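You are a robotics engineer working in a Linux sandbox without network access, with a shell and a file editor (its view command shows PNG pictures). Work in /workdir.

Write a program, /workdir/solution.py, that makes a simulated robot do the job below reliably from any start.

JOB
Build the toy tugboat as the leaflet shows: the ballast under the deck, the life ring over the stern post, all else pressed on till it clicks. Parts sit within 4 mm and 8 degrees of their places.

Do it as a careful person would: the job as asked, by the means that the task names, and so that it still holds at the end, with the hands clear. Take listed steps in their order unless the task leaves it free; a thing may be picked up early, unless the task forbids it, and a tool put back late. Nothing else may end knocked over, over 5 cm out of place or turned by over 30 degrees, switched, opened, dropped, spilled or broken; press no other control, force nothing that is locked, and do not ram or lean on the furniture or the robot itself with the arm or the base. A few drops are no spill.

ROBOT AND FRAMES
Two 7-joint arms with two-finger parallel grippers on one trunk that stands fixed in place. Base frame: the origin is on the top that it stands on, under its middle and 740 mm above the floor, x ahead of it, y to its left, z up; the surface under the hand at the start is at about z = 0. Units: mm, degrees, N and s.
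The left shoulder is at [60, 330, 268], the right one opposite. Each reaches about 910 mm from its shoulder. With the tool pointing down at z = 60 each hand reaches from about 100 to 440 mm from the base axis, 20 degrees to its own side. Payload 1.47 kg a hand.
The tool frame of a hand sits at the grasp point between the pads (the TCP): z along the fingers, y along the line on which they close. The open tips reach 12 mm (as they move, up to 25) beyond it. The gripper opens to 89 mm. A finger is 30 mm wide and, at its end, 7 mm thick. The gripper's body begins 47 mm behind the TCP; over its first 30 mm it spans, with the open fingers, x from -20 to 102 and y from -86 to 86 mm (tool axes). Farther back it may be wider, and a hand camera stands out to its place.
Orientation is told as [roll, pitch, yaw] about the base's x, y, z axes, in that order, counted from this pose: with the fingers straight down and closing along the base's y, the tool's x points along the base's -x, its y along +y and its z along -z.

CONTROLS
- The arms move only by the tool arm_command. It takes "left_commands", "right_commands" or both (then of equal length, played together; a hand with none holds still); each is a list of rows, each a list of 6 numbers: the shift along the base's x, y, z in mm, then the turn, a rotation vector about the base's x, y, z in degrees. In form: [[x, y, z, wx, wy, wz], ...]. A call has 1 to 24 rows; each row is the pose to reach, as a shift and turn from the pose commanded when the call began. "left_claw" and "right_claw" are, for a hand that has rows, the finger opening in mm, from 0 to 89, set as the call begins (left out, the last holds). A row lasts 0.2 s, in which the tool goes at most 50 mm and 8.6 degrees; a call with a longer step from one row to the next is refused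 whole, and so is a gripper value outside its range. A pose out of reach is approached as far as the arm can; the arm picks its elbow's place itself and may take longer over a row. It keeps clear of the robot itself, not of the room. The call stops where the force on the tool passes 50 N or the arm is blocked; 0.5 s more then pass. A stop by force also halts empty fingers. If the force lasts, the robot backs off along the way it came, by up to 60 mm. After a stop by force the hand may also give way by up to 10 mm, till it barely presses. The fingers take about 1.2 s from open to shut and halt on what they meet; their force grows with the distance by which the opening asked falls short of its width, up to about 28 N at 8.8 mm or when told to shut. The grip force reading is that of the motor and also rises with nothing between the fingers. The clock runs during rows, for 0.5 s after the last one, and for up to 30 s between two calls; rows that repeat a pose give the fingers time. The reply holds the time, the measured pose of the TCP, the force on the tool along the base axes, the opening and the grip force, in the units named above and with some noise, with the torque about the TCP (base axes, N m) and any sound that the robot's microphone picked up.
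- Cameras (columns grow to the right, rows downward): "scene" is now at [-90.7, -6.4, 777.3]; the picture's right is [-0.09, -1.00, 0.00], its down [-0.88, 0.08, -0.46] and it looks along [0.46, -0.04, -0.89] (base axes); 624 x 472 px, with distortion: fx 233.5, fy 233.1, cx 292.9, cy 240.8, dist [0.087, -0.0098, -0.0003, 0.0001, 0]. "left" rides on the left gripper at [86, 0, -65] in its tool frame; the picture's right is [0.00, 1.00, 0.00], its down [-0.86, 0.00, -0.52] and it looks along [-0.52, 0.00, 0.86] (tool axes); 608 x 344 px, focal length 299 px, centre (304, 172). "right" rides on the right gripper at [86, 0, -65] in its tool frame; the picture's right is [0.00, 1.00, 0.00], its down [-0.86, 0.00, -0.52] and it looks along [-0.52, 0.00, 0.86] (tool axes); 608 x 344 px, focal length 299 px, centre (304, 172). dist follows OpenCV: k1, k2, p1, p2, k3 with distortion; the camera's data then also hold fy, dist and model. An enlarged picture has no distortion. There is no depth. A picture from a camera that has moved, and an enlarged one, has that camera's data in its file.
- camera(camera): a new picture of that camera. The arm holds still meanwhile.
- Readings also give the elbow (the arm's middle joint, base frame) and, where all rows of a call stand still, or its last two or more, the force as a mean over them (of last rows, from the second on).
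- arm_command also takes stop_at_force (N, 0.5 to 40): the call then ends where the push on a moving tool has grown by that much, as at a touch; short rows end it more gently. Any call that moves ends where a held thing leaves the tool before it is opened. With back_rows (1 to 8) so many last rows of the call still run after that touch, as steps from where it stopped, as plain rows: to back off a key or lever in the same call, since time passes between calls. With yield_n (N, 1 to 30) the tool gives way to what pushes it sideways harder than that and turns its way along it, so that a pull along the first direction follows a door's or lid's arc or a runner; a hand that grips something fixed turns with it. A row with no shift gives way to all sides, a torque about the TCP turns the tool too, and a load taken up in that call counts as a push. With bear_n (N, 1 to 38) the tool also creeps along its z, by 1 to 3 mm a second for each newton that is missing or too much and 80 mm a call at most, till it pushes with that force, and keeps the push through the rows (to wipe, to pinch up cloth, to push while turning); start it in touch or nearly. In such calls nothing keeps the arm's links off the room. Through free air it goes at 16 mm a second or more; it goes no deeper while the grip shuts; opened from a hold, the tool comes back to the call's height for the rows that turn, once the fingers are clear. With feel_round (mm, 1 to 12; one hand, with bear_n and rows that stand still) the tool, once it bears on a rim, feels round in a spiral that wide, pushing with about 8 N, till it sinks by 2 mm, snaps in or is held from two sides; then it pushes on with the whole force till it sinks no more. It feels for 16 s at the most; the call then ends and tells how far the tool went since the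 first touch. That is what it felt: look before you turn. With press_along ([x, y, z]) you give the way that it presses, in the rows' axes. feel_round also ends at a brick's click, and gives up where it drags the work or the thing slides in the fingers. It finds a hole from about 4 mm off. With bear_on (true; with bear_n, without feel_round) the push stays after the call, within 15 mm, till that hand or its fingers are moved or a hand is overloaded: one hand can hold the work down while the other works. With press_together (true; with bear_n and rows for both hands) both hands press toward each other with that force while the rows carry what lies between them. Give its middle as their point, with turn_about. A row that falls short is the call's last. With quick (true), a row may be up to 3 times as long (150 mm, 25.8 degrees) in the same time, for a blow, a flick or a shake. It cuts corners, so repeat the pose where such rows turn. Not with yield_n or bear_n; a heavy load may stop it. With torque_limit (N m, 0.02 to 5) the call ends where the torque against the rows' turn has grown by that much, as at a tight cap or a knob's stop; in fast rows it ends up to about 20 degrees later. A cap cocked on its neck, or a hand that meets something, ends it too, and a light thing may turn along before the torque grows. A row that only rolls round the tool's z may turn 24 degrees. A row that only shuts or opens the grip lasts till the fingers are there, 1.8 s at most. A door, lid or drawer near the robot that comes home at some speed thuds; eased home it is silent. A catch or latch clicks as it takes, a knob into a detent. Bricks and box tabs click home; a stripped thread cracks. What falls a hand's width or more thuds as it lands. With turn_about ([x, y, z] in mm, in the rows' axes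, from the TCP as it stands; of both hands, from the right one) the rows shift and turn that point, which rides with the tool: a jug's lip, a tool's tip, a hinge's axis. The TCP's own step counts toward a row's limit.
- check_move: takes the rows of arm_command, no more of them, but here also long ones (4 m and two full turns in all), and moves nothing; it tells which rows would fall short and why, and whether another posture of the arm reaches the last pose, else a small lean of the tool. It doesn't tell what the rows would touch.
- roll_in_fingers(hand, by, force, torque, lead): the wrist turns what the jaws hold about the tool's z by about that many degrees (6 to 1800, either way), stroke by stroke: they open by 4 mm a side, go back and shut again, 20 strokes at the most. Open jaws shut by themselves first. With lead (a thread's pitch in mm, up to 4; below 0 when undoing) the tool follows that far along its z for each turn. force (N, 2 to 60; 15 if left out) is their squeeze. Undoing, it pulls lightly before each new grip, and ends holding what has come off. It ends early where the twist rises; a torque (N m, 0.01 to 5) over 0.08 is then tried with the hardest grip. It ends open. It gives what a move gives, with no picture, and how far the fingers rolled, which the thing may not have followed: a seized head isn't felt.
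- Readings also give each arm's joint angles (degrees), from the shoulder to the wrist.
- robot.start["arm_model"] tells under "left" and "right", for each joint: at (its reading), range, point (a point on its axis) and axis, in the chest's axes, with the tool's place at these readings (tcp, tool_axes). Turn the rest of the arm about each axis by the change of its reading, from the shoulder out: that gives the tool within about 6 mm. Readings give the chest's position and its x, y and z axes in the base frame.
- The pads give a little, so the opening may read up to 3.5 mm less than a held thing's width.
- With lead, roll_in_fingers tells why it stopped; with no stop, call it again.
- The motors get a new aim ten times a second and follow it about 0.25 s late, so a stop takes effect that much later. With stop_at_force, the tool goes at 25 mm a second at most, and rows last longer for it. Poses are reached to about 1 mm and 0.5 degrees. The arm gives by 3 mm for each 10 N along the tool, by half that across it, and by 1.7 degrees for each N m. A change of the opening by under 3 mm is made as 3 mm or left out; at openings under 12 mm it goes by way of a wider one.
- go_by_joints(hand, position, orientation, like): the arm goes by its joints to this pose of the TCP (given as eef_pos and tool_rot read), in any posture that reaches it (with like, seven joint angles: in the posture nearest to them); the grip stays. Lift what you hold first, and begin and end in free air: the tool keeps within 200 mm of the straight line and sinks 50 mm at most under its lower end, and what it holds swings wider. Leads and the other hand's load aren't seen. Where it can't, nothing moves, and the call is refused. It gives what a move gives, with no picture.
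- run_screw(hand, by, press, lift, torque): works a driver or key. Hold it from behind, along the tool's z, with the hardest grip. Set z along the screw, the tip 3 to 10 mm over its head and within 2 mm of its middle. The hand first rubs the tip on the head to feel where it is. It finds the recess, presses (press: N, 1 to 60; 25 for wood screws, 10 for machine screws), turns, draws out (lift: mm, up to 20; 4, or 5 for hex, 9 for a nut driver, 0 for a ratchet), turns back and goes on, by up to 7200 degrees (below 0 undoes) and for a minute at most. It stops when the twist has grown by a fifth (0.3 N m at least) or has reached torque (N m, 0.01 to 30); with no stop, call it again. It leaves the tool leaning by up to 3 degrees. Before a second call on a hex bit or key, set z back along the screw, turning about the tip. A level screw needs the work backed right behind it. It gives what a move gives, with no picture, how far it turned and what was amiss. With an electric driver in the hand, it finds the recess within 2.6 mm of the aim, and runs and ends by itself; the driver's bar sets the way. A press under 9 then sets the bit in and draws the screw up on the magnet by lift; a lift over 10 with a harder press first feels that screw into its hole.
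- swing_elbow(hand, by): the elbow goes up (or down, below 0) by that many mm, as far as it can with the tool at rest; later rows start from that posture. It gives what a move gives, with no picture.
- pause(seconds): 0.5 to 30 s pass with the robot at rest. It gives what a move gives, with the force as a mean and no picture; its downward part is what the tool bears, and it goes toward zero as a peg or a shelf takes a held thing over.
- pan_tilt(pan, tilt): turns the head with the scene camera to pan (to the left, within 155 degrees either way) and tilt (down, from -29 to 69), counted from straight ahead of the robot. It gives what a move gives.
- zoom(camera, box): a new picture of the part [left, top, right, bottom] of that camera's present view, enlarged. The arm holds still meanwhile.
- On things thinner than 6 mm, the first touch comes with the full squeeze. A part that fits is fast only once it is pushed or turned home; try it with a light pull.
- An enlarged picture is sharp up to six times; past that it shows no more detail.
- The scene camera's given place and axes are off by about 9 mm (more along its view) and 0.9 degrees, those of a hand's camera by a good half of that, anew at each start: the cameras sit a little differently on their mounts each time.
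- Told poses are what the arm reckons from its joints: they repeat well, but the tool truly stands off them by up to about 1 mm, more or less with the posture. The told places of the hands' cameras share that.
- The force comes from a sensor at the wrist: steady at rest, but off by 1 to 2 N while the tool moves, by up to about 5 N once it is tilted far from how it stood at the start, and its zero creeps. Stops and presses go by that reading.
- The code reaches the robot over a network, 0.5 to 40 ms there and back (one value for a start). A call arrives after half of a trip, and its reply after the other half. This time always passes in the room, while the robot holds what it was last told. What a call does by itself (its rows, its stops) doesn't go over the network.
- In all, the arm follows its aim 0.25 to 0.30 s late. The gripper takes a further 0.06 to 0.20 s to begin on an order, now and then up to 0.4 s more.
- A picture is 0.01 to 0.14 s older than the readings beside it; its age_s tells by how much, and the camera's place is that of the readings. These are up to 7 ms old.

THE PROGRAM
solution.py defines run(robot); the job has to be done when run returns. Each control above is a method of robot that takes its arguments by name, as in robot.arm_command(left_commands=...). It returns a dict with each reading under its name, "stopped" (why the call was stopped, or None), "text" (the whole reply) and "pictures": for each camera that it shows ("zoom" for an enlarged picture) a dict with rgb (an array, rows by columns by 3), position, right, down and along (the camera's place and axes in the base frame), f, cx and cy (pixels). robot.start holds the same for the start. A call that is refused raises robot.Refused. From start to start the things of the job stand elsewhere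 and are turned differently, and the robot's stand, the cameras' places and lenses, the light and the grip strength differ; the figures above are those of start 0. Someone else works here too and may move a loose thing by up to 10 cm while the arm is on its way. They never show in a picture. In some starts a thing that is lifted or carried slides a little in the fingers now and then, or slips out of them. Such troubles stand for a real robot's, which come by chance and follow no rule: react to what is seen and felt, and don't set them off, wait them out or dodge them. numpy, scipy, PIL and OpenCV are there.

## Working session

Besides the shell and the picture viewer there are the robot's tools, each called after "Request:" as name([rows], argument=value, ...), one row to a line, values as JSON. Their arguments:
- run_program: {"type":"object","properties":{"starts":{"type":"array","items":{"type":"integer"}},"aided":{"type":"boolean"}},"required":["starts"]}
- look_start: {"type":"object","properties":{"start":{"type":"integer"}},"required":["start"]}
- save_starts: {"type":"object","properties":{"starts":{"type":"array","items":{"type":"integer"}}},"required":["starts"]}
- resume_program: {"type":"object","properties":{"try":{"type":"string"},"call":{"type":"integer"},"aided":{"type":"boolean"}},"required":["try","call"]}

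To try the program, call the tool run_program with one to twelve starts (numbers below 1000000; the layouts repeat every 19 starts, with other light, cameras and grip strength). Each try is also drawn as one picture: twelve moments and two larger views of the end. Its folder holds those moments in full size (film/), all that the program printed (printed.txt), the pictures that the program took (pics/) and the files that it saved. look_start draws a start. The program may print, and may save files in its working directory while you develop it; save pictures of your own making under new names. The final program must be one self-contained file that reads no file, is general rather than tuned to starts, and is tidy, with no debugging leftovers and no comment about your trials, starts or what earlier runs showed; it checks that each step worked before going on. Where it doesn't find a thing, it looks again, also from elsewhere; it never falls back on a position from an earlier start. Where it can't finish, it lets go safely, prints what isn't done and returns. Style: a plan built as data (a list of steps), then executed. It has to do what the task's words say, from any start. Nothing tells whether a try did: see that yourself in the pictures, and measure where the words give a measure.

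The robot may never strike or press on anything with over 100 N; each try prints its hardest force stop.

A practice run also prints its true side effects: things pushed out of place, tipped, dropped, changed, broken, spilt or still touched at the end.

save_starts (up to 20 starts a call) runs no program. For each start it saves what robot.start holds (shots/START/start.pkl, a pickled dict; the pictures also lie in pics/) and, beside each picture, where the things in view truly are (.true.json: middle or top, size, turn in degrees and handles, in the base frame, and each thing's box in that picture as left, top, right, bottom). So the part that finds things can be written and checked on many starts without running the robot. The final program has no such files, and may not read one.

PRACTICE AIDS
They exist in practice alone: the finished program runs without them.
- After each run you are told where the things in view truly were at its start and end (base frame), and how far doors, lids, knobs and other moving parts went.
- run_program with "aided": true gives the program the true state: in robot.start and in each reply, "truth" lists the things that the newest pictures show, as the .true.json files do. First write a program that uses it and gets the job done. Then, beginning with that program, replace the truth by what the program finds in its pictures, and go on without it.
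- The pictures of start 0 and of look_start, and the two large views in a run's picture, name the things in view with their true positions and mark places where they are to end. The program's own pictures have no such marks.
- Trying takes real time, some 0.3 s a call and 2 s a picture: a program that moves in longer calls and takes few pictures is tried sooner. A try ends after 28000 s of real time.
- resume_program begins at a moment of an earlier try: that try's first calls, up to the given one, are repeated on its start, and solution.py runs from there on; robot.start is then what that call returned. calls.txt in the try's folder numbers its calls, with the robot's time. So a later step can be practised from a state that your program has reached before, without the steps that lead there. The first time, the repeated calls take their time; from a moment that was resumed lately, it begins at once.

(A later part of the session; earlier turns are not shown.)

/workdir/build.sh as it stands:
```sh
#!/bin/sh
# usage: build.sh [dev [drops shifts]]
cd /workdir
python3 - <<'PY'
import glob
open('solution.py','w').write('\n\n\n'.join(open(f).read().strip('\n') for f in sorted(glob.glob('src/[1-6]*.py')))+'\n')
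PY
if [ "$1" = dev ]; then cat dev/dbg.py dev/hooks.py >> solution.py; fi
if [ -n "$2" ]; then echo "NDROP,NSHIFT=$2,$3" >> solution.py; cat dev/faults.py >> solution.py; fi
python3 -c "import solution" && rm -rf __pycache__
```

Request:
run_program(starts=[1906,254,228,252,203,233,255,222], aided=true)

```text
start 1906: the program ran to its end; ended at 157 s after 89 calls; force stops 0; side effects: none; picture: runs/034_start1906/film.png
truly, at the start (base frame, mm): tugboat hull middle [231.0, -72.0, 33.0], turned 122.0 degrees; ballast block middle [206.0, 275.0, 13.0], turned -88.0 degrees; life ring middle [209.0, 198.0, 9.0], turned -88.0 degrees; tugboat deck middle [288.0, 214.0, 15.0], turned -88.0 degrees; tugboat cabin middle [285.0, -293.0, 20.0], turned -96.0 degrees; wheelhouse middle [277.0, -367.0, 19.0], turned -96.0 degrees; wheelhouse roof middle [270.0, -438.0, 13.0], turned -96.0 degrees; roof lamp middle [189.0, -428.0, 15.0], turned -96.0 degrees; tugboat funnel middle [203.0, -285.0, 29.0], turned -96.0 degrees; funnel top middle [196.0, -357.0, 11.0], turned -96.0 degrees; toy sailor middle [211.0, 138.0, 22.0], turned -88.0 degrees; tugboat leaflet middle [503.0, -145.0, 133.0], turned -93.0 degrees; deck tray middle [251.0, 212.0, 6.0], turned -88.0 degrees
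truly, at the end (base frame, mm): tugboat hull middle [231.0, -72.0, 33.0], turned 122.0 degrees; ballast block middle [209.0, 277.0, 13.0], turned -101.0 degrees; life ring middle [209.0, 198.0, 9.0], turned -88.0 degrees; tugboat deck middle [288.0, 214.0, 15.0], turned -88.0 degrees; tugboat cabin middle [285.0, -293.0, 20.0], turned -96.0 degrees; wheelhouse middle [277.0, -367.0, 19.0], turned -96.0 degrees; wheelhouse roof middle [270.0, -438.0, 13.0], turned -96.0 degrees; roof lamp middle [189.0, -428.0, 15.0], turned -96.0 degrees; tugboat funnel middle [203.0, -285.0, 29.0], turned -96.0 degrees; funnel top middle [196.0, -357.0, 11.0], turned -96.0 degrees; toy sailor middle [211.0, 138.0, 22.0], turned -88.0 degrees; yellow t-shirt middle [309.0, 450.0, 42.0], its own corners (two of the hem, then the upper outer ends) [[309.0, 523.0, 5.0], [323.0, 450.0, 5.0], [215.0, 396.0, 5.0], [394.0, 499.0, 5.0]], the middle of its top edge [300.0, 370.0, 11.0], 19% lying open
[157 #89] Gave up at the step 'mount'. Not on the boat: ballast, deck, funnel, cabin, sailor, life ring, funnel top, wheelhouse, roof, lamp.

start 254: the program ran to its end; ended at 537 s after 415 calls; force stops 0; side effects: none; picture: runs/034_start254/film.png
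truly, at the start (base frame, mm): tugboat hull middle [267.0, -94.0, 33.0], turned -173.0 degrees; ballast block middle [259.0, 285.0, 13.0], turned -98.0 degrees; life ring middle [249.0, 209.0, 9.0], turned -98.0 degrees; tugboat deck middle [330.0, 210.0, 15.0], turned -98.0 degrees; tugboat cabin middle [331.0, -268.0, 20.0], turned -89.0 degrees; wheelhouse middle [332.0, -342.0, 19.0], turned -89.0 degrees; wheelhouse roof middle [333.0, -414.0, 13.0], turned -89.0 degrees; roof lamp middle [251.0, -412.0, 15.0], turned -89.0 degrees; tugboat funnel middle [249.0, -268.0, 29.0], turned -89.0 degrees; funnel top middle [250.0, -340.0, 11.0], turned -89.0 degrees; toy sailor middle [240.0, 149.0, 22.0], turned -98.0 degrees; tugboat leaflet middle [532.0, -163.0, 133.0], turned -90.0 degrees; deck tray middle [292.0, 215.0, 6.0], turned -98.0 degrees
truly, at the end (base frame, mm): tugboat hull middle [265.0, -98.0, 33.0], turned -172.0 degrees; life ring middle [330.0, -89.0, 50.0], turned -150.0 degrees; tugboat deck middle [268.0, -97.0, 47.0], turned -172.0 degrees; tugboat cabin middle [255.0, -99.0, 61.0], turned -172.0 degrees; wheelhouse middle [255.0, -99.0, 86.0], turned 8.0 degrees; wheelhouse roof middle [255.0, -99.0, 104.0], turned 9.0 degrees; roof lamp middle [255.0, -99.0, 117.0], turned -6.0 degrees; tugboat funnel middle [298.0, -93.0, 70.0], turned -51.0 degrees; funnel top middle [298.0, -93.0, 94.0], turned -51.0 degrees; toy sailor middle [209.0, -106.0, 63.0], turned -172.0 degrees; yellow t-shirt middle [359.0, 499.0, 42.0], its own corners (two of the hem, then the upper outer ends) [[359.0, 573.0, 5.0], [373.0, 500.0, 5.0], [266.0, 446.0, 5.0], [444.0, 549.0, 5.0]], the middle of its top edge [350.0, 420.0, 11.0], 19% lying open; small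 washing basket middle [360.0, 500.0, 43.0], turned 180.0 degrees
[537 #415] The tugboat is built.

start 228: the program ran to its end; ended at 594 s after 433 calls; force stops 0; side effects: none; picture: runs/034_start228/film.png
truly, at the start (base frame, mm): tugboat hull middle [209.0, -58.0, 33.0], turned -85.0 degrees; ballast block middle [194.0, 264.0, 13.0], turned -83.0 degrees; life ring middle [203.0, 188.0, 9.0], turned -83.0 degrees; tugboat deck middle [281.0, 210.0, 15.0], turned -83.0 degrees; tugboat cabin middle [281.0, -298.0, 20.0], turned -92.0 degrees; wheelhouse middle [278.0, -372.0, 19.0], turned -92.0 degrees; wheelhouse roof middle [275.0, -444.0, 13.0], turned -92.0 degrees; roof lamp middle [194.0, -439.0, 15.0], turned -92.0 degrees; tugboat funnel middle [199.0, -295.0, 29.0], turned -92.0 degrees; funnel top middle [196.0, -367.0, 11.0], turned -92.0 degrees; toy sailor middle [211.0, 128.0, 22.0], turned -83.0 degrees; tugboat leaflet middle [482.0, -40.0, 133.0], turned -98.0 degrees; deck tray middle [244.0, 205.0, 6.0], turned -83.0 degrees; cabin tray middle [238.0, -369.0, 6.0], turned -92.0 degrees
truly, at the end (base frame, mm): tugboat hull middle [205.0, -58.0, 33.0], turned -86.0 degrees; life ring middle [200.0, 8.0, 50.0], turned -78.0 degrees; tugboat deck middle [204.0, -55.0, 47.0], turned -85.0 degrees; tugboat cabin middle [206.0, -68.0, 61.0], turned -85.0 degrees; wheelhouse middle [206.0, -68.0, 86.0], turned 95.0 degrees; wheelhouse roof middle [206.0, -68.0, 104.0], turned 95.0 degrees; roof lamp middle [206.0, -68.0, 117.0], turned 18.0 degrees; tugboat funnel middle [202.0, -24.0, 70.0], turned -42.0 degrees; funnel top middle [202.0, -24.0, 94.0], turned 29.0 degrees; toy sailor middle [209.0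, -114.0, 63.0], turned -86.0 degrees; yellow t-shirt middle [309.0, 449.0, 42.0], its own corners (two of the hem, then the upper outer ends) [[309.0, 523.0, 5.0], [323.0, 450.0, 5.0], [216.0, 396.0, 5.0], [394.0, 499.0, 5.0]], the middle of its top edge [300.0, 370.0, 11.0], 19% lying open
[594 #433] The tugboat is built.

start 252: the program ran to its end; ended at 592 s after 424 calls; force stops 0; side effects: none; picture: runs/034_start252/film.png
truly, at the start (base frame, mm): tugboat hull middle [305.0, 139.0, 33.0], turned 116.0 degrees; ballast block middle [601.0, 454.0, 13.0], turned -131.0 degrees; life ring middle [551.0, 396.0, 9.0], turned -131.0 degrees; tugboat deck middle [619.0, 353.0, 15.0], turned -131.0 degrees; tugboat cabin middle [263.0, -6.0, 20.0], turned -135.0 degrees; wheelhouse middle [211.0, -58.0, 19.0], turned -135.0 degrees; wheelhouse roof middle [160.0, -109.0, 13.0], turned -135.0 degrees; roof lamp middle [103.0, -49.0, 15.0], turned -135.0 degrees; tugboat funnel middle [205.0, 52.0, 29.0], turned -135.0 degrees; funnel top middle [154.0, 1.0, 11.0], turned -135.0 degrees; toy sailor middle [511.0, 351.0, 22.0], turned -131.0 degrees; tugboat leaflet middle [608.0, 79.0, 133.0], turned -131.0 degrees; deck tray middle [590.0, 377.0, 6.0], turned -131.0 degrees; cabin tray middle [184.0, -28.0, 6.0], turned -135.0 degrees
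truly, at the end (base frame, mm): tugboat hull middle [299.0, 142.0, 33.0], turned 116.0 degrees; life ring middle [328.0, 83.0, 50.0], turned 166.0 degrees; tugboat deck middle [301.0, 140.0, 47.0], turned 116.0 degrees; tugboat cabin middle [295.0, 151.0, 61.0], turned -64.0 degrees; wheelhouse middle [295.0, 151.0, 86.0], turned -64.0 degrees; wheelhouse roof middle [295.0, 151.0, 104.0], turned -63.0 degrees; roof lamp middle [295.0, 151.0, 117.0], turned -124.0 degrees; tugboat funnel middle [315.0, 112.0, 70.0], turned -109.0 degrees; funnel top middle [315.0, 112.0, 94.0], turned -94.0 degrees; toy sailor middle [274.0, 193.0, 63.0], turned 115.0 degrees
[592 #424] The tugboat is built.

start 203: the program ran to its end; ended at 538 s after 398 calls; force stops 0; side effects: none; picture: runs/034_start203/film.png
truly, at the start (base frame, mm): tugboat hull middle [349.0, 188.0, 33.0], turned -173.0 degrees; ballast block middle [578.0, 421.0, 13.0], turned -137.0 degrees; life ring middle [523.0, 368.0, 9.0], turned -137.0 degrees; tugboat deck middle [587.0, 319.0, 15.0], turned -137.0 degrees; tugboat cabin middle [267.0, 4.0, 20.0], turned -132.0 degrees; wheelhouse middle [218.0, -51.0, 19.0], turned -132.0 degrees; wheelhouse roof middle [170.0, -105.0, 13.0], turned -132.0 degrees; roof lamp middle [110.0, -49.0, 15.0], turned -132.0 degrees; tugboat funnel middle [206.0, 58.0, 29.0], turned -132.0 degrees; funnel top middle [158.0, 5.0, 11.0], turned -132.0 degrees; toy sailor middle [479.0, 326.0, 22.0], turned -137.0 degrees; tugboat leaflet middle [554.0, 8.0, 133.0], turned -143.0 degrees; deck tray middle [560.0, 345.0, 6.0], turned -137.0 degrees; cabin tray middle [189.0, -23.0, 6.0], turned -132.0 degrees
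truly, at the end (base frame, mm): tugboat hull middle [343.0, 191.0, 33.0], turned -173.0 degrees; life ring middle [408.0, 198.0, 50.0], turned -146.0 degrees; tugboat deck middle [345.0, 192.0, 47.0], turned -174.0 degrees; tugboat cabin middle [333.0, 190.0, 61.0], turned 6.0 degrees; wheelhouse middle [333.0, 190.0, 86.0], turned 6.0 degrees; wheelhouse roof middle [333.0, 190.0, 104.0], turned 6.0 degrees; roof lamp middle [333.0, 190.0, 117.0], turned -96.0 degrees; tugboat funnel middle [376.0, 195.0, 70.0], turned -96.0 degrees; funnel top middle [376.0, 195.0, 94.0], turned -81.0 degrees; toy sailor middle [287.0, 185.0, 63.0], turned -173.0 degrees
[538 #398] The tugboat is built.

start 233: the program ran to its end; ended at 261 s after 194 calls; force stops 0; side effects: none; picture: runs/034_start233/film.png
truly, at the start (base frame, mm): tugboat hull middle [305.0, 139.0, 33.0], turned 116.0 degrees; ballast block middle [601.0, 454.0, 13.0], turned -131.0 degrees; life ring middle [551.0, 396.0, 9.0], turned -131.0 degrees; tugboat deck middle [620.0, 353.0, 15.0], turned -131.0 degrees; tugboat cabin middle [263.0, -6.0, 20.0], turned -135.0 degrees; wheelhouse middle [211.0, -58.0, 19.0], turned -135.0 degrees; wheelhouse roof middle [160.0, -109.0, 13.0], turned -135.0 degrees; roof lamp middle [103.0, -50.0, 15.0], turned -135.0 degrees; tugboat funnel middle [205.0, 52.0, 29.0], turned -135.0 degrees; funnel top middle [154.0, 1.0, 11.0], turned -135.0 degrees; toy sailor middle [511.0, 351.0, 22.0], turned -131.0 degrees; tugboat leaflet middle [608.0, 79.0, 133.0], turned -131.0 degrees; deck tray middle [590.0, 377.0, 6.0], turned -131.0 degrees
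truly, at the end (base frame, mm): tugboat hull middle [305.0, 139.0, 33.0], turned 116.0 degrees; ballast block middle [601.0, 454.0, 13.0], turned -131.0 degrees; life ring middle [551.0, 396.0, 9.0], turned -131.0 degrees; tugboat deck middle [620.0, 353.0, 15.0], turned -131.0 degrees; tugboat cabin middle [263.0, -6.0, 20.0], turned -135.0 degrees; wheelhouse middle [211.0, -58.0, 19.0], turned -135.0 degrees; wheelhouse roof middle [160.0, -109.0, 13.0], turned -135.0 degrees; roof lamp middle [103.0, -50.0, 15.0], turned -135.0 degrees; tugboat funnel middle [205.0, 52.0, 29.0], turned -135.0 degrees; funnel top middle [154.0, 1.0, 11.0], turned -135.0 degrees; toy sailor middle [511.0, 351.0, 22.0], turned -131.0 degrees
[261 #194] Gave up at the step 'calibrate'. Not on the boat: ballast, deck, funnel, cabin, sailor, life ring, funnel top, wheelhouse, roof, lamp.

start 255: the program ran to its end; ended at 635 s after 462 calls; force stops 0; side effects: none; picture: runs/034_start255/film.png
truly, at the start (base frame, mm): tugboat hull middle [258.0, -112.0, 33.0], turned 1.0 degrees; ballast block middle [258.0, 285.0, 13.0], turned -87.0 degrees; life ring middle [262.0, 208.0, 9.0], turned -87.0 degrees; tugboat deck middle [341.0, 225.0, 15.0], turned -87.0 degrees; tugboat cabin middle [340.0, -269.0, 20.0], turned -89.0 degrees; wheelhouse middle [341.0, -343.0, 19.0], turned -89.0 degrees; wheelhouse roof middle [342.0, -415.0, 13.0], turned -89.0 degrees; roof lamp middle [260.0, -415.0, 15.0], turned -89.0 degrees; tugboat funnel middle [258.0, -271.0, 29.0], turned -89.0 degrees; funnel top middle [259.0, -343.0, 11.0], turned -89.0 degrees; toy sailor middle [265.0, 148.0, 22.0], turned -87.0 degrees; tugboat leaflet middle [509.0,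 -152.0, 133.0], turned -91.0 degrees; cabin tray middle [301.0, -342.0, 6.0], turned -89.0 degrees; deck tray middle [304.0, 222.0, 6.0], turned -87.0 degrees
truly, at the end (base frame, mm): tugboat hull middle [251.0, -118.0, 33.0], turned 0.0 degrees; life ring middle [185.0, -117.0, 50.0], turned -146.0 degrees; tugboat deck middle [248.0, -118.0, 47.0], turned 0.0 degrees; tugboat cabin middle [261.0, -117.0, 61.0], turned -179.0 degrees; wheelhouse middle [261.0, -117.0, 86.0], turned 0.0 degrees; wheelhouse roof middle [261.0, -117.0, 104.0], turned 1.0 degrees; roof lamp middle [261.0, -117.0, 116.0], turned -14.0 degrees; tugboat funnel middle [217.0, -118.0, 70.0], turned -58.0 degrees; funnel top middle [217.0, -118.0, 94.0], turned -27.0 degrees; toy sailor middle [307.0, -117.0, 63.0], turned 0.0 degrees; small washing basket middle [360.0, 500.0, 43.0], turned -180.0 degrees
[634 #462] The tugboat is built.

start 222: the program ran to its end; ended at 569 s after 413 calls; force stops 0; side effects: none; picture: runs/034_start222/film.png
truly, at the start (base frame, mm): tugboat hull middle [349.0, 188.0, 33.0], turned -173.0 degrees; ballast block middle [578.0, 421.0, 13.0], turned -137.0 degrees; life ring middle [523.0, 368.0, 9.0], turned -137.0 degrees; tugboat deck middle [587.0, 319.0, 15.0], turned -137.0 degrees; tugboat cabin middle [267.0, 4.0, 20.0], turned -132.0 degrees; wheelhouse middle [218.0, -51.0, 19.0], turned -132.0 degrees; wheelhouse roof middle [170.0, -105.0, 13.0], turned -132.0 degrees; roof lamp middle [110.0, -49.0, 15.0], turned -132.0 degrees; tugboat funnel middle [206.0, 58.0, 29.0], turned -132.0 degrees; funnel top middle [158.0, 5.0, 11.0], turned -132.0 degrees; toy sailor middle [479.0, 326.0, 22.0],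 turned -137.0 degrees; tugboat leaflet middle [554.0, 8.0, 133.0], turned -143.0 degrees; deck tray middle [560.0, 345.0, 6.0], turned -137.0 degrees; cabin tray middle [189.0, -23.0, 6.0], turned -132.0 degrees
truly, at the end (base frame, mm): tugboat hull middle [342.0, 192.0, 33.0], turned -174.0 degrees; life ring middle [408.0, 198.0, 50.0], turned -146.0 degrees; tugboat deck middle [345.0, 193.0, 47.0], turned -174.0 degrees; tugboat cabin middle [332.0, 191.0, 61.0], turned 6.0 degrees; wheelhouse middle [332.0, 191.0, 86.0], turned 6.0 degrees; wheelhouse roof middle [332.0, 191.0, 104.0], turned 6.0 degrees; roof lamp middle [332.0, 191.0, 117.0], turned -96.0 degrees; tugboat funnel middle [376.0, 196.0, 70.0], turned -103.0 degrees; funnel top middle [376.0, 196.0, 94.0], turned -98.0 degrees; toy sailor middle [287.0, 187.0, 63.0], turned -174.0 degrees
[569 #413] The tugboat is built.
```

```bash
cd /workdir; ./build.sh; python3 dev/sum.py 034 | cut -c1-900; tail -60 runs/034_start1906/trace.txt | cut -c1-220 | awk '!s[substr($0,14)]++' | head -50; grep -v "  at " runs/034_start233/trace.txt | cut -c1-220 | head -30
```

```text
034_start203 538.1s ball:L deck:Lbb! funn:Lbbb! cabi:LbbbTbbb! sail:gggL(-2)~~b! life:L ftop:Lbb! whee:Lb! roof:L~b! lamp:Lbb! 
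034_start222 569.2s ball:L deck:LbbbTbbb! funn:Lb! cabi:L(-6)~bbbTbbb! sail:gggL(-2)~b! life:L ftop:Lb! whee:L~b! roof:L(-5)bb! lamp:Lbb! 
034_start228 593.7s ball:L<#95 ballast didn't go onto its seat.> deck:LbbbTbb! funn:Rbbb! cabi:R(-3)bbb! sail:gggR~~b! life:R ftop:Rb! whee:Rbb! roof:RbbbTbbb! lamp:R~b! 
034_start233 260.9s  <#51 hull didn't show alike from all sides.><#67 hull didn't show alike from all sides.><#82 hull didn't show alike from all sides.><#98 hull didn't show alike from all sides.><#113 hull didn't show alike from all sides.><#129 hull didn't show alike from all sides.><#144 hull didn't show alike from all sides.><#160 hull didn't show alike from all sides.><#175 hull didn't show alike from all sides.><#191 hull didn't show alike from all sides.><#194 Gave up at step 'calibrate'. Not on boat: ballast, deck, fun>
034_start252 592.0s ball:L deck:Lb! funn:LbbbTbb! cabi:L<#173 cabin isn't where it was.>XLbbb! sail:gggL(-3)~~b! life:L ftop:Lb! whee:L(-2)~b! roof:Lbbb! lamp:Lb! 
034_start254 536.9s ball:L deck:LbbbTbb! funn:Rb! cabi:R<#173 cabin needs another grasp.>RbbbTbb! sail:gggR(-3)~b! life:R ftop:Rbb! whee:R~b! roof:Rbbb! lamp:Rb! 
034_start255 634.5s ball:L deck:Lbbb! funn:R~bbb! cabi:R<#170 cabin needs another grasp.>R~bbbTbbb! sail:gggLb! life:R ftop:R~bbbTbb! whee:R~bbbTbb! roof:RbbbTbbb! lamp:Rb! 
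034_start1906 156.9s  L<#83 ballast slipped out of fingers.><#87 ballast is nowhere to be seen.><#87 ballast is nowhere to be seen.><#87 ballast is nowhere to be seen.><#87 ballast is nowhere to be seen.><#87 ballast is nowhere to be seen.><#87 ballast is nowhere to be seen.><#87 ballast is nowhere to be seen.><#87 ballast is nowhere to be seen.><#87 ballast is nowhere to be seen.><#89 Gave up at step 'mount'. Not on boat: ballast, deck, funnel,>
[  11.0 #6]       at right [380. -80. 350.   0.  -0.   0.] [-63. -20. -14. 116.  -5.  83.   4.]
[  17.8 #9]   elbow left [  1. -44. -53. 113. -34.  96.  33.] [-43. -22. -29. 116. -11.  84.  11.] 0.6 1.5
[  17.8 #9]       at left [380.  80. 350.   0.   0.   0.] [-43. -22. -29. 116. -11.  84.  11.]
[  19.2 #10]   unwound left [-43. -22. -29. 116. -11.  84.  11.] [-78. -19.  -2. 116.  -1.  83.   1.]
[  21.7 #12]       at left [269.  30. 399.   0. -25.  -0.] [-51. -62.   9. 141.  15.  77. -15.]
[  24.1 #15]       at left [470.  -5. 400.   0. -25.  -0.] [-41. -27.  36. 118.  22.  61. -17.]
[  28.0 #19]   elbow left [ -3. -61.  28. 133.  40.  83. -36.] [ 34. -50.  12. 136.  15.  69. -13.] 0.6 1.4
[  28.0 #19]       at left [330. -55. 400.  -0. -25.  -0.] [ 34. -50.  12. 136.  15.  69. -13.]
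[  30.1 #22]       at left [250. -15. 400.   0. -25.  -0.] [ 13. -64.   1. 142.   2.  77.  -1.]
[  35.3 #25]       at left [380.  80. 350.  -0.   0.   0.] [-22. -29. -44. 115. -20.  87.  19.]
[  37.2 #26]   unwound left [-22. -29. -44. 115. -20.  87.  19.] [-78. -19.  -2. 116.  -1.  83.   0.]
[  39.7 #28]       at right [270. -30. 400.   0. -25.  -0.] [-38. -60.   4. 141.   6.  75.  -6.]
[  42.8 #31]       at right [469.   5. 400.   0. -25.  -0.] [-24. -23.  24. 118.  13.  58. -10.]
[  45.9 #34]       at right [331.  55. 400.   0. -25.   0.] [  9. -55.  24. 134.  32.  77. -29.]
[  48.8 #37]       at right [250.  15. 401.  -0. -25.   0.] [ -9. -66.  10. 141.  17.  80. -17.]
[  48.8 #38]   notice hull[226. -75.   0. 122.   0.] life ring[211. 190.   4.   0.   0.] funnel top[ 192. -359.    4.    0.    0.] roof[ 269. -435.    4.   90.    0.] lamp[ 184. -429.    4.    0.    0.] ballast[212. 270.
[  59.2 #41]   elbow right [-20. -71.  61. 149.  56.  87.  55.] [ 31. -32.  24. 154.  14.  56.  92.] 0.7 1.7
[  59.2 #41]       at right [ 302.   55.  169. -104.   -0.   -0.] [ 31. -32.  24. 154.  14.  56.  92.]
[  62.5 #44]       at right [302.  40. 169.   2.  -0.  -0.] [ 43. -29.  -3. 154.  -2.  55.  -0.]
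[  65.0 #47]       at right [302.  74. 169.  -2.   0.   0.] [ 62. -30.  12. 154.   7.  55.  -4.]
[  68.4 #50]       at right [302.  58. 169. 104.   0.  -0.] [ 73. -30. -14. 154.  -9.  55. -96.]
[  68.4 #51] calibrate right [230.25 -74.69  -0.   122.58   0.  ] 0.93 [-0.74 -5.79  3.36 -0.47  0.4   0.1 ] ([231.0, -72.0, 33.0], 122.0, 0)
[  77.2 #54]       at right [380. -80. 350.  -0.   0.  -0.] [-37. -24. -34. 116. -13.  85.  13.]
[  79.6 #55]   unwound right [-37. -24. -34. 116. -13.  85.  13.] [-77. -19.  -2. 116.  -1.  83.   0.]
[  87.8 #58]       at left [ 437.  -68.  169. -104.   -0.   -0.] [  15.   -3.   53.  129.    3.   53. -106.]
[  91.2 #61]       at left [433. -79. 169.  -3.  -0.   0.] [ 15.  -6.  63. 130.   7.  53.  -8.]
[  92.8 #64]       at left [434. -55. 169.   3.  -0.  -0.] [  0.  -4.  54. 130.   5.  53.  -0.]
[  96.2 #67]       at left [436. -66. 168. 104.  -0.   0.] [ -5.  -6.  71. 129.   7.  53.  99.]
[  96.2 #68] calibrate left [232.22 -72.99  -0.   122.53   0.  ] 0.91 [-0.1   2.55  6.23 -0.37 -0.59 -0.4 ] ([231.0, -72.0, 33.0], 122.0, 0)
[  96.2 #68]   notice life ring[209. 197.   4.   0.   0.] funnel top[ 195. -359.    4.    0.    0.] ballast[206. 273.   4.  90.   0.] roof[ 269. -438.    4.   90.    0.] lamp[ 187. -430.    4.    0.    0.] cabin[ 281. -2
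[  96.2 #70] == ballast left [160. -21.  41.  21.  14.   0.] w 14 top 169.0
[ 104.2 #72]       at left [160. -21. 102.  21.  14.   0.] [  6. -47.  13. 174.  13.  67.   6.]
[ 104.2 #74]   locate ballast [207.37 275.26   4.2   92.14   0.  ] 0.98 ([206.0, 275.0, 13.0], -88.0, 0)
[ 114.6 #80]   held ballast [207.51 275.54  93.1 ] [0.98, 0.95] gap 14.0
[ 115.4 #82]     left {} stopped in row 1 (left hand): the held thing left the tool; the commanded pose is now the measured one [210.4 275.8 105.4] F [-0.3  0.1  0.3] gap 0.0 ['stopped in row 1 (left hand): the held thin
[ 118.0 #83] PRINT Setback: the ballast slipped out of the fingers.
[ 120.5 #85]       at left [154. -20. 262. -31. -15.   0.] [ 20. -88.  -8. 165.  -0.  90. -31.]
[ 122.4 #87]   notice ballast[209. 277.   4.  75.   0.]
[ 122.4 #87] PRINT Setback: the ballast is nowhere to be seen.
[ 156.9 #89]   unwound left [ 22. -73.  -6. 141.   2.  99. -30.] [-77. -19.  -3. 116.  -1.  83.   0.]
[ 156.9 #89] PRINT Gave up at the step 'mount'. Not on the boat: ballast, deck, funnel, cabin, sailor, life ring, funnel top, wheelhouse, roof, lamp.
[ 156.9 #89] end, real 417
[ 156.9 #89] peak MB 204
[  22.1 #9]   unwound right [-13. -34. -49. 115. -25.  89.  23.] [-78. -19.  -2. 116.  -1.  83.   1.]
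[  32.5 #18]   elbow left [-13. -65.  30. 132.  46.  89. -42.] [ 34. -50.  12. 136.  15.  69. -14.] 0.3 1.6
[  42.4 #25]   unwound left [-24. -28. -43. 115. -18.  87.  18.] [-77. -19.  -3. 116.  -1.  83.   0.]
[  51.2 #34]   elbow right [ -3. -61.  28. 133.  40.  83. -36.] [ 38. -49.  10. 136.  12.  68. -11.] 0.5 1.5
[  53.2 #38]   notice hull[291. 143.  -0. 116.   0.] funnel top[140.   8.   4.   0.   0.] roof[ 145. -102.    4.   45.    0.] wheelhouse[207. -59.   4.  45.   0.] funnel[197.  68.   4.   0.   0.] lamp[ 99. -50.   4.   0.
[  68.3 #44]   elbow right [ -9.  34.  74. 109. -37.  65.  30.] [ 12.  18.  46. 111. -15.  58.  16.] 0.5 1.3
[  73.5 #51] calibrate right [293.51 144.8    0.   118.43   0.  ] 0.59 [0. 0. 0. 0. 0. 0.] ([305.0, 139.0, 33.0], 116.0, 0)
[  73.5 #51] PRINT Setback: the hull didn't show alike from all sides.
[  77.9 #54]   notice hull[292. 141.  -0. 116.   0.]
[  94.5 #66]   elbow right [ -1.  48.  84. 107. -50.  74. -71.] [ 25.  18.  43. 110. -14.  58. -94.] 0.5 1.5
[  94.5 #67] calibrate right [293.   145.06  -0.   118.36   0.  ] 0.52 [0. 0. 0. 0. 0. 0.] ([305.0, 139.0, 33.0], 116.0, 0)
[  94.5 #67] PRINT Setback: the hull didn't show alike from all sides.
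[  98.8 #70]   notice hull[292. 142.  -0. 116.   0.]
[ 113.6 #82] calibrate right [293.09 145.56  -0.   118.42   0.  ] 0.49 [0. 0. 0. 0. 0. 0.] ([305.0, 139.0, 33.0], 116.0, 0)
[ 113.6 #82] PRINT Setback: the hull didn't show alike from all sides.
[ 117.8 #85]   notice hull[292. 141.  -0. 116.   0.]
[ 134.0 #97]   elbow right [ -1.  44.  81. 108. -46.  71. -73.] [ 27.  17.  42. 110. -13.  57. -95.] 0.2 1.5
[ 134.0 #98] calibrate right [292.9  144.8   -0.   118.65   0.  ] 0.59 [0. 0. 0. 0. 0. 0.] ([305.0, 139.0, 33.0], 116.0, 0)
[ 134.0 #98] PRINT Setback: the hull didn't show alike from all sides.
[ 138.3 #101]   notice hull[292. 142.  -0. 116.   0.]
[ 153.2 #113] calibrate right [293.08 145.12   0.   118.39   0.  ] 0.59 [0. 0. 0. 0. 0. 0.] ([305.0, 139.0, 33.0], 116.0, 0)
[ 153.2 #113] PRINT Setback: the hull didn't show alike from all sides.
[ 157.6 #116]   notice hull[292. 142.  -0. 116.   0.]
[ 173.9 #128]   elbow right [ -0.  44.  81. 107. -46.  71. -73.] [ 26.  18.  42. 110. -14.  58. -94.] 0.9 1.5
[ 173.9 #129] calibrate right [293.14 144.91  -0.   118.37   0.  ] 0.59 [0. 0. 0. 0. 0. 0.] ([305.0, 139.0, 33.0], 116.0, 0)
[ 173.9 #129] PRINT Setback: the hull didn't show alike from all sides.
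[ 178.1 #132]   notice hull[292. 141.  -0. 116.   0.]
[ 192.6 #144] calibrate right [293.04 145.    -0.   118.45   0.  ] 0.59 [0. 0. 0. 0. 0. 0.] ([305.0, 139.0, 33.0], 116.0, 0)
[ 192.6 #144] PRINT Setback: the hull didn't show alike from all sides.
[ 196.9 #147]   notice hull[292. 142.  -0. 116.   0.]
```

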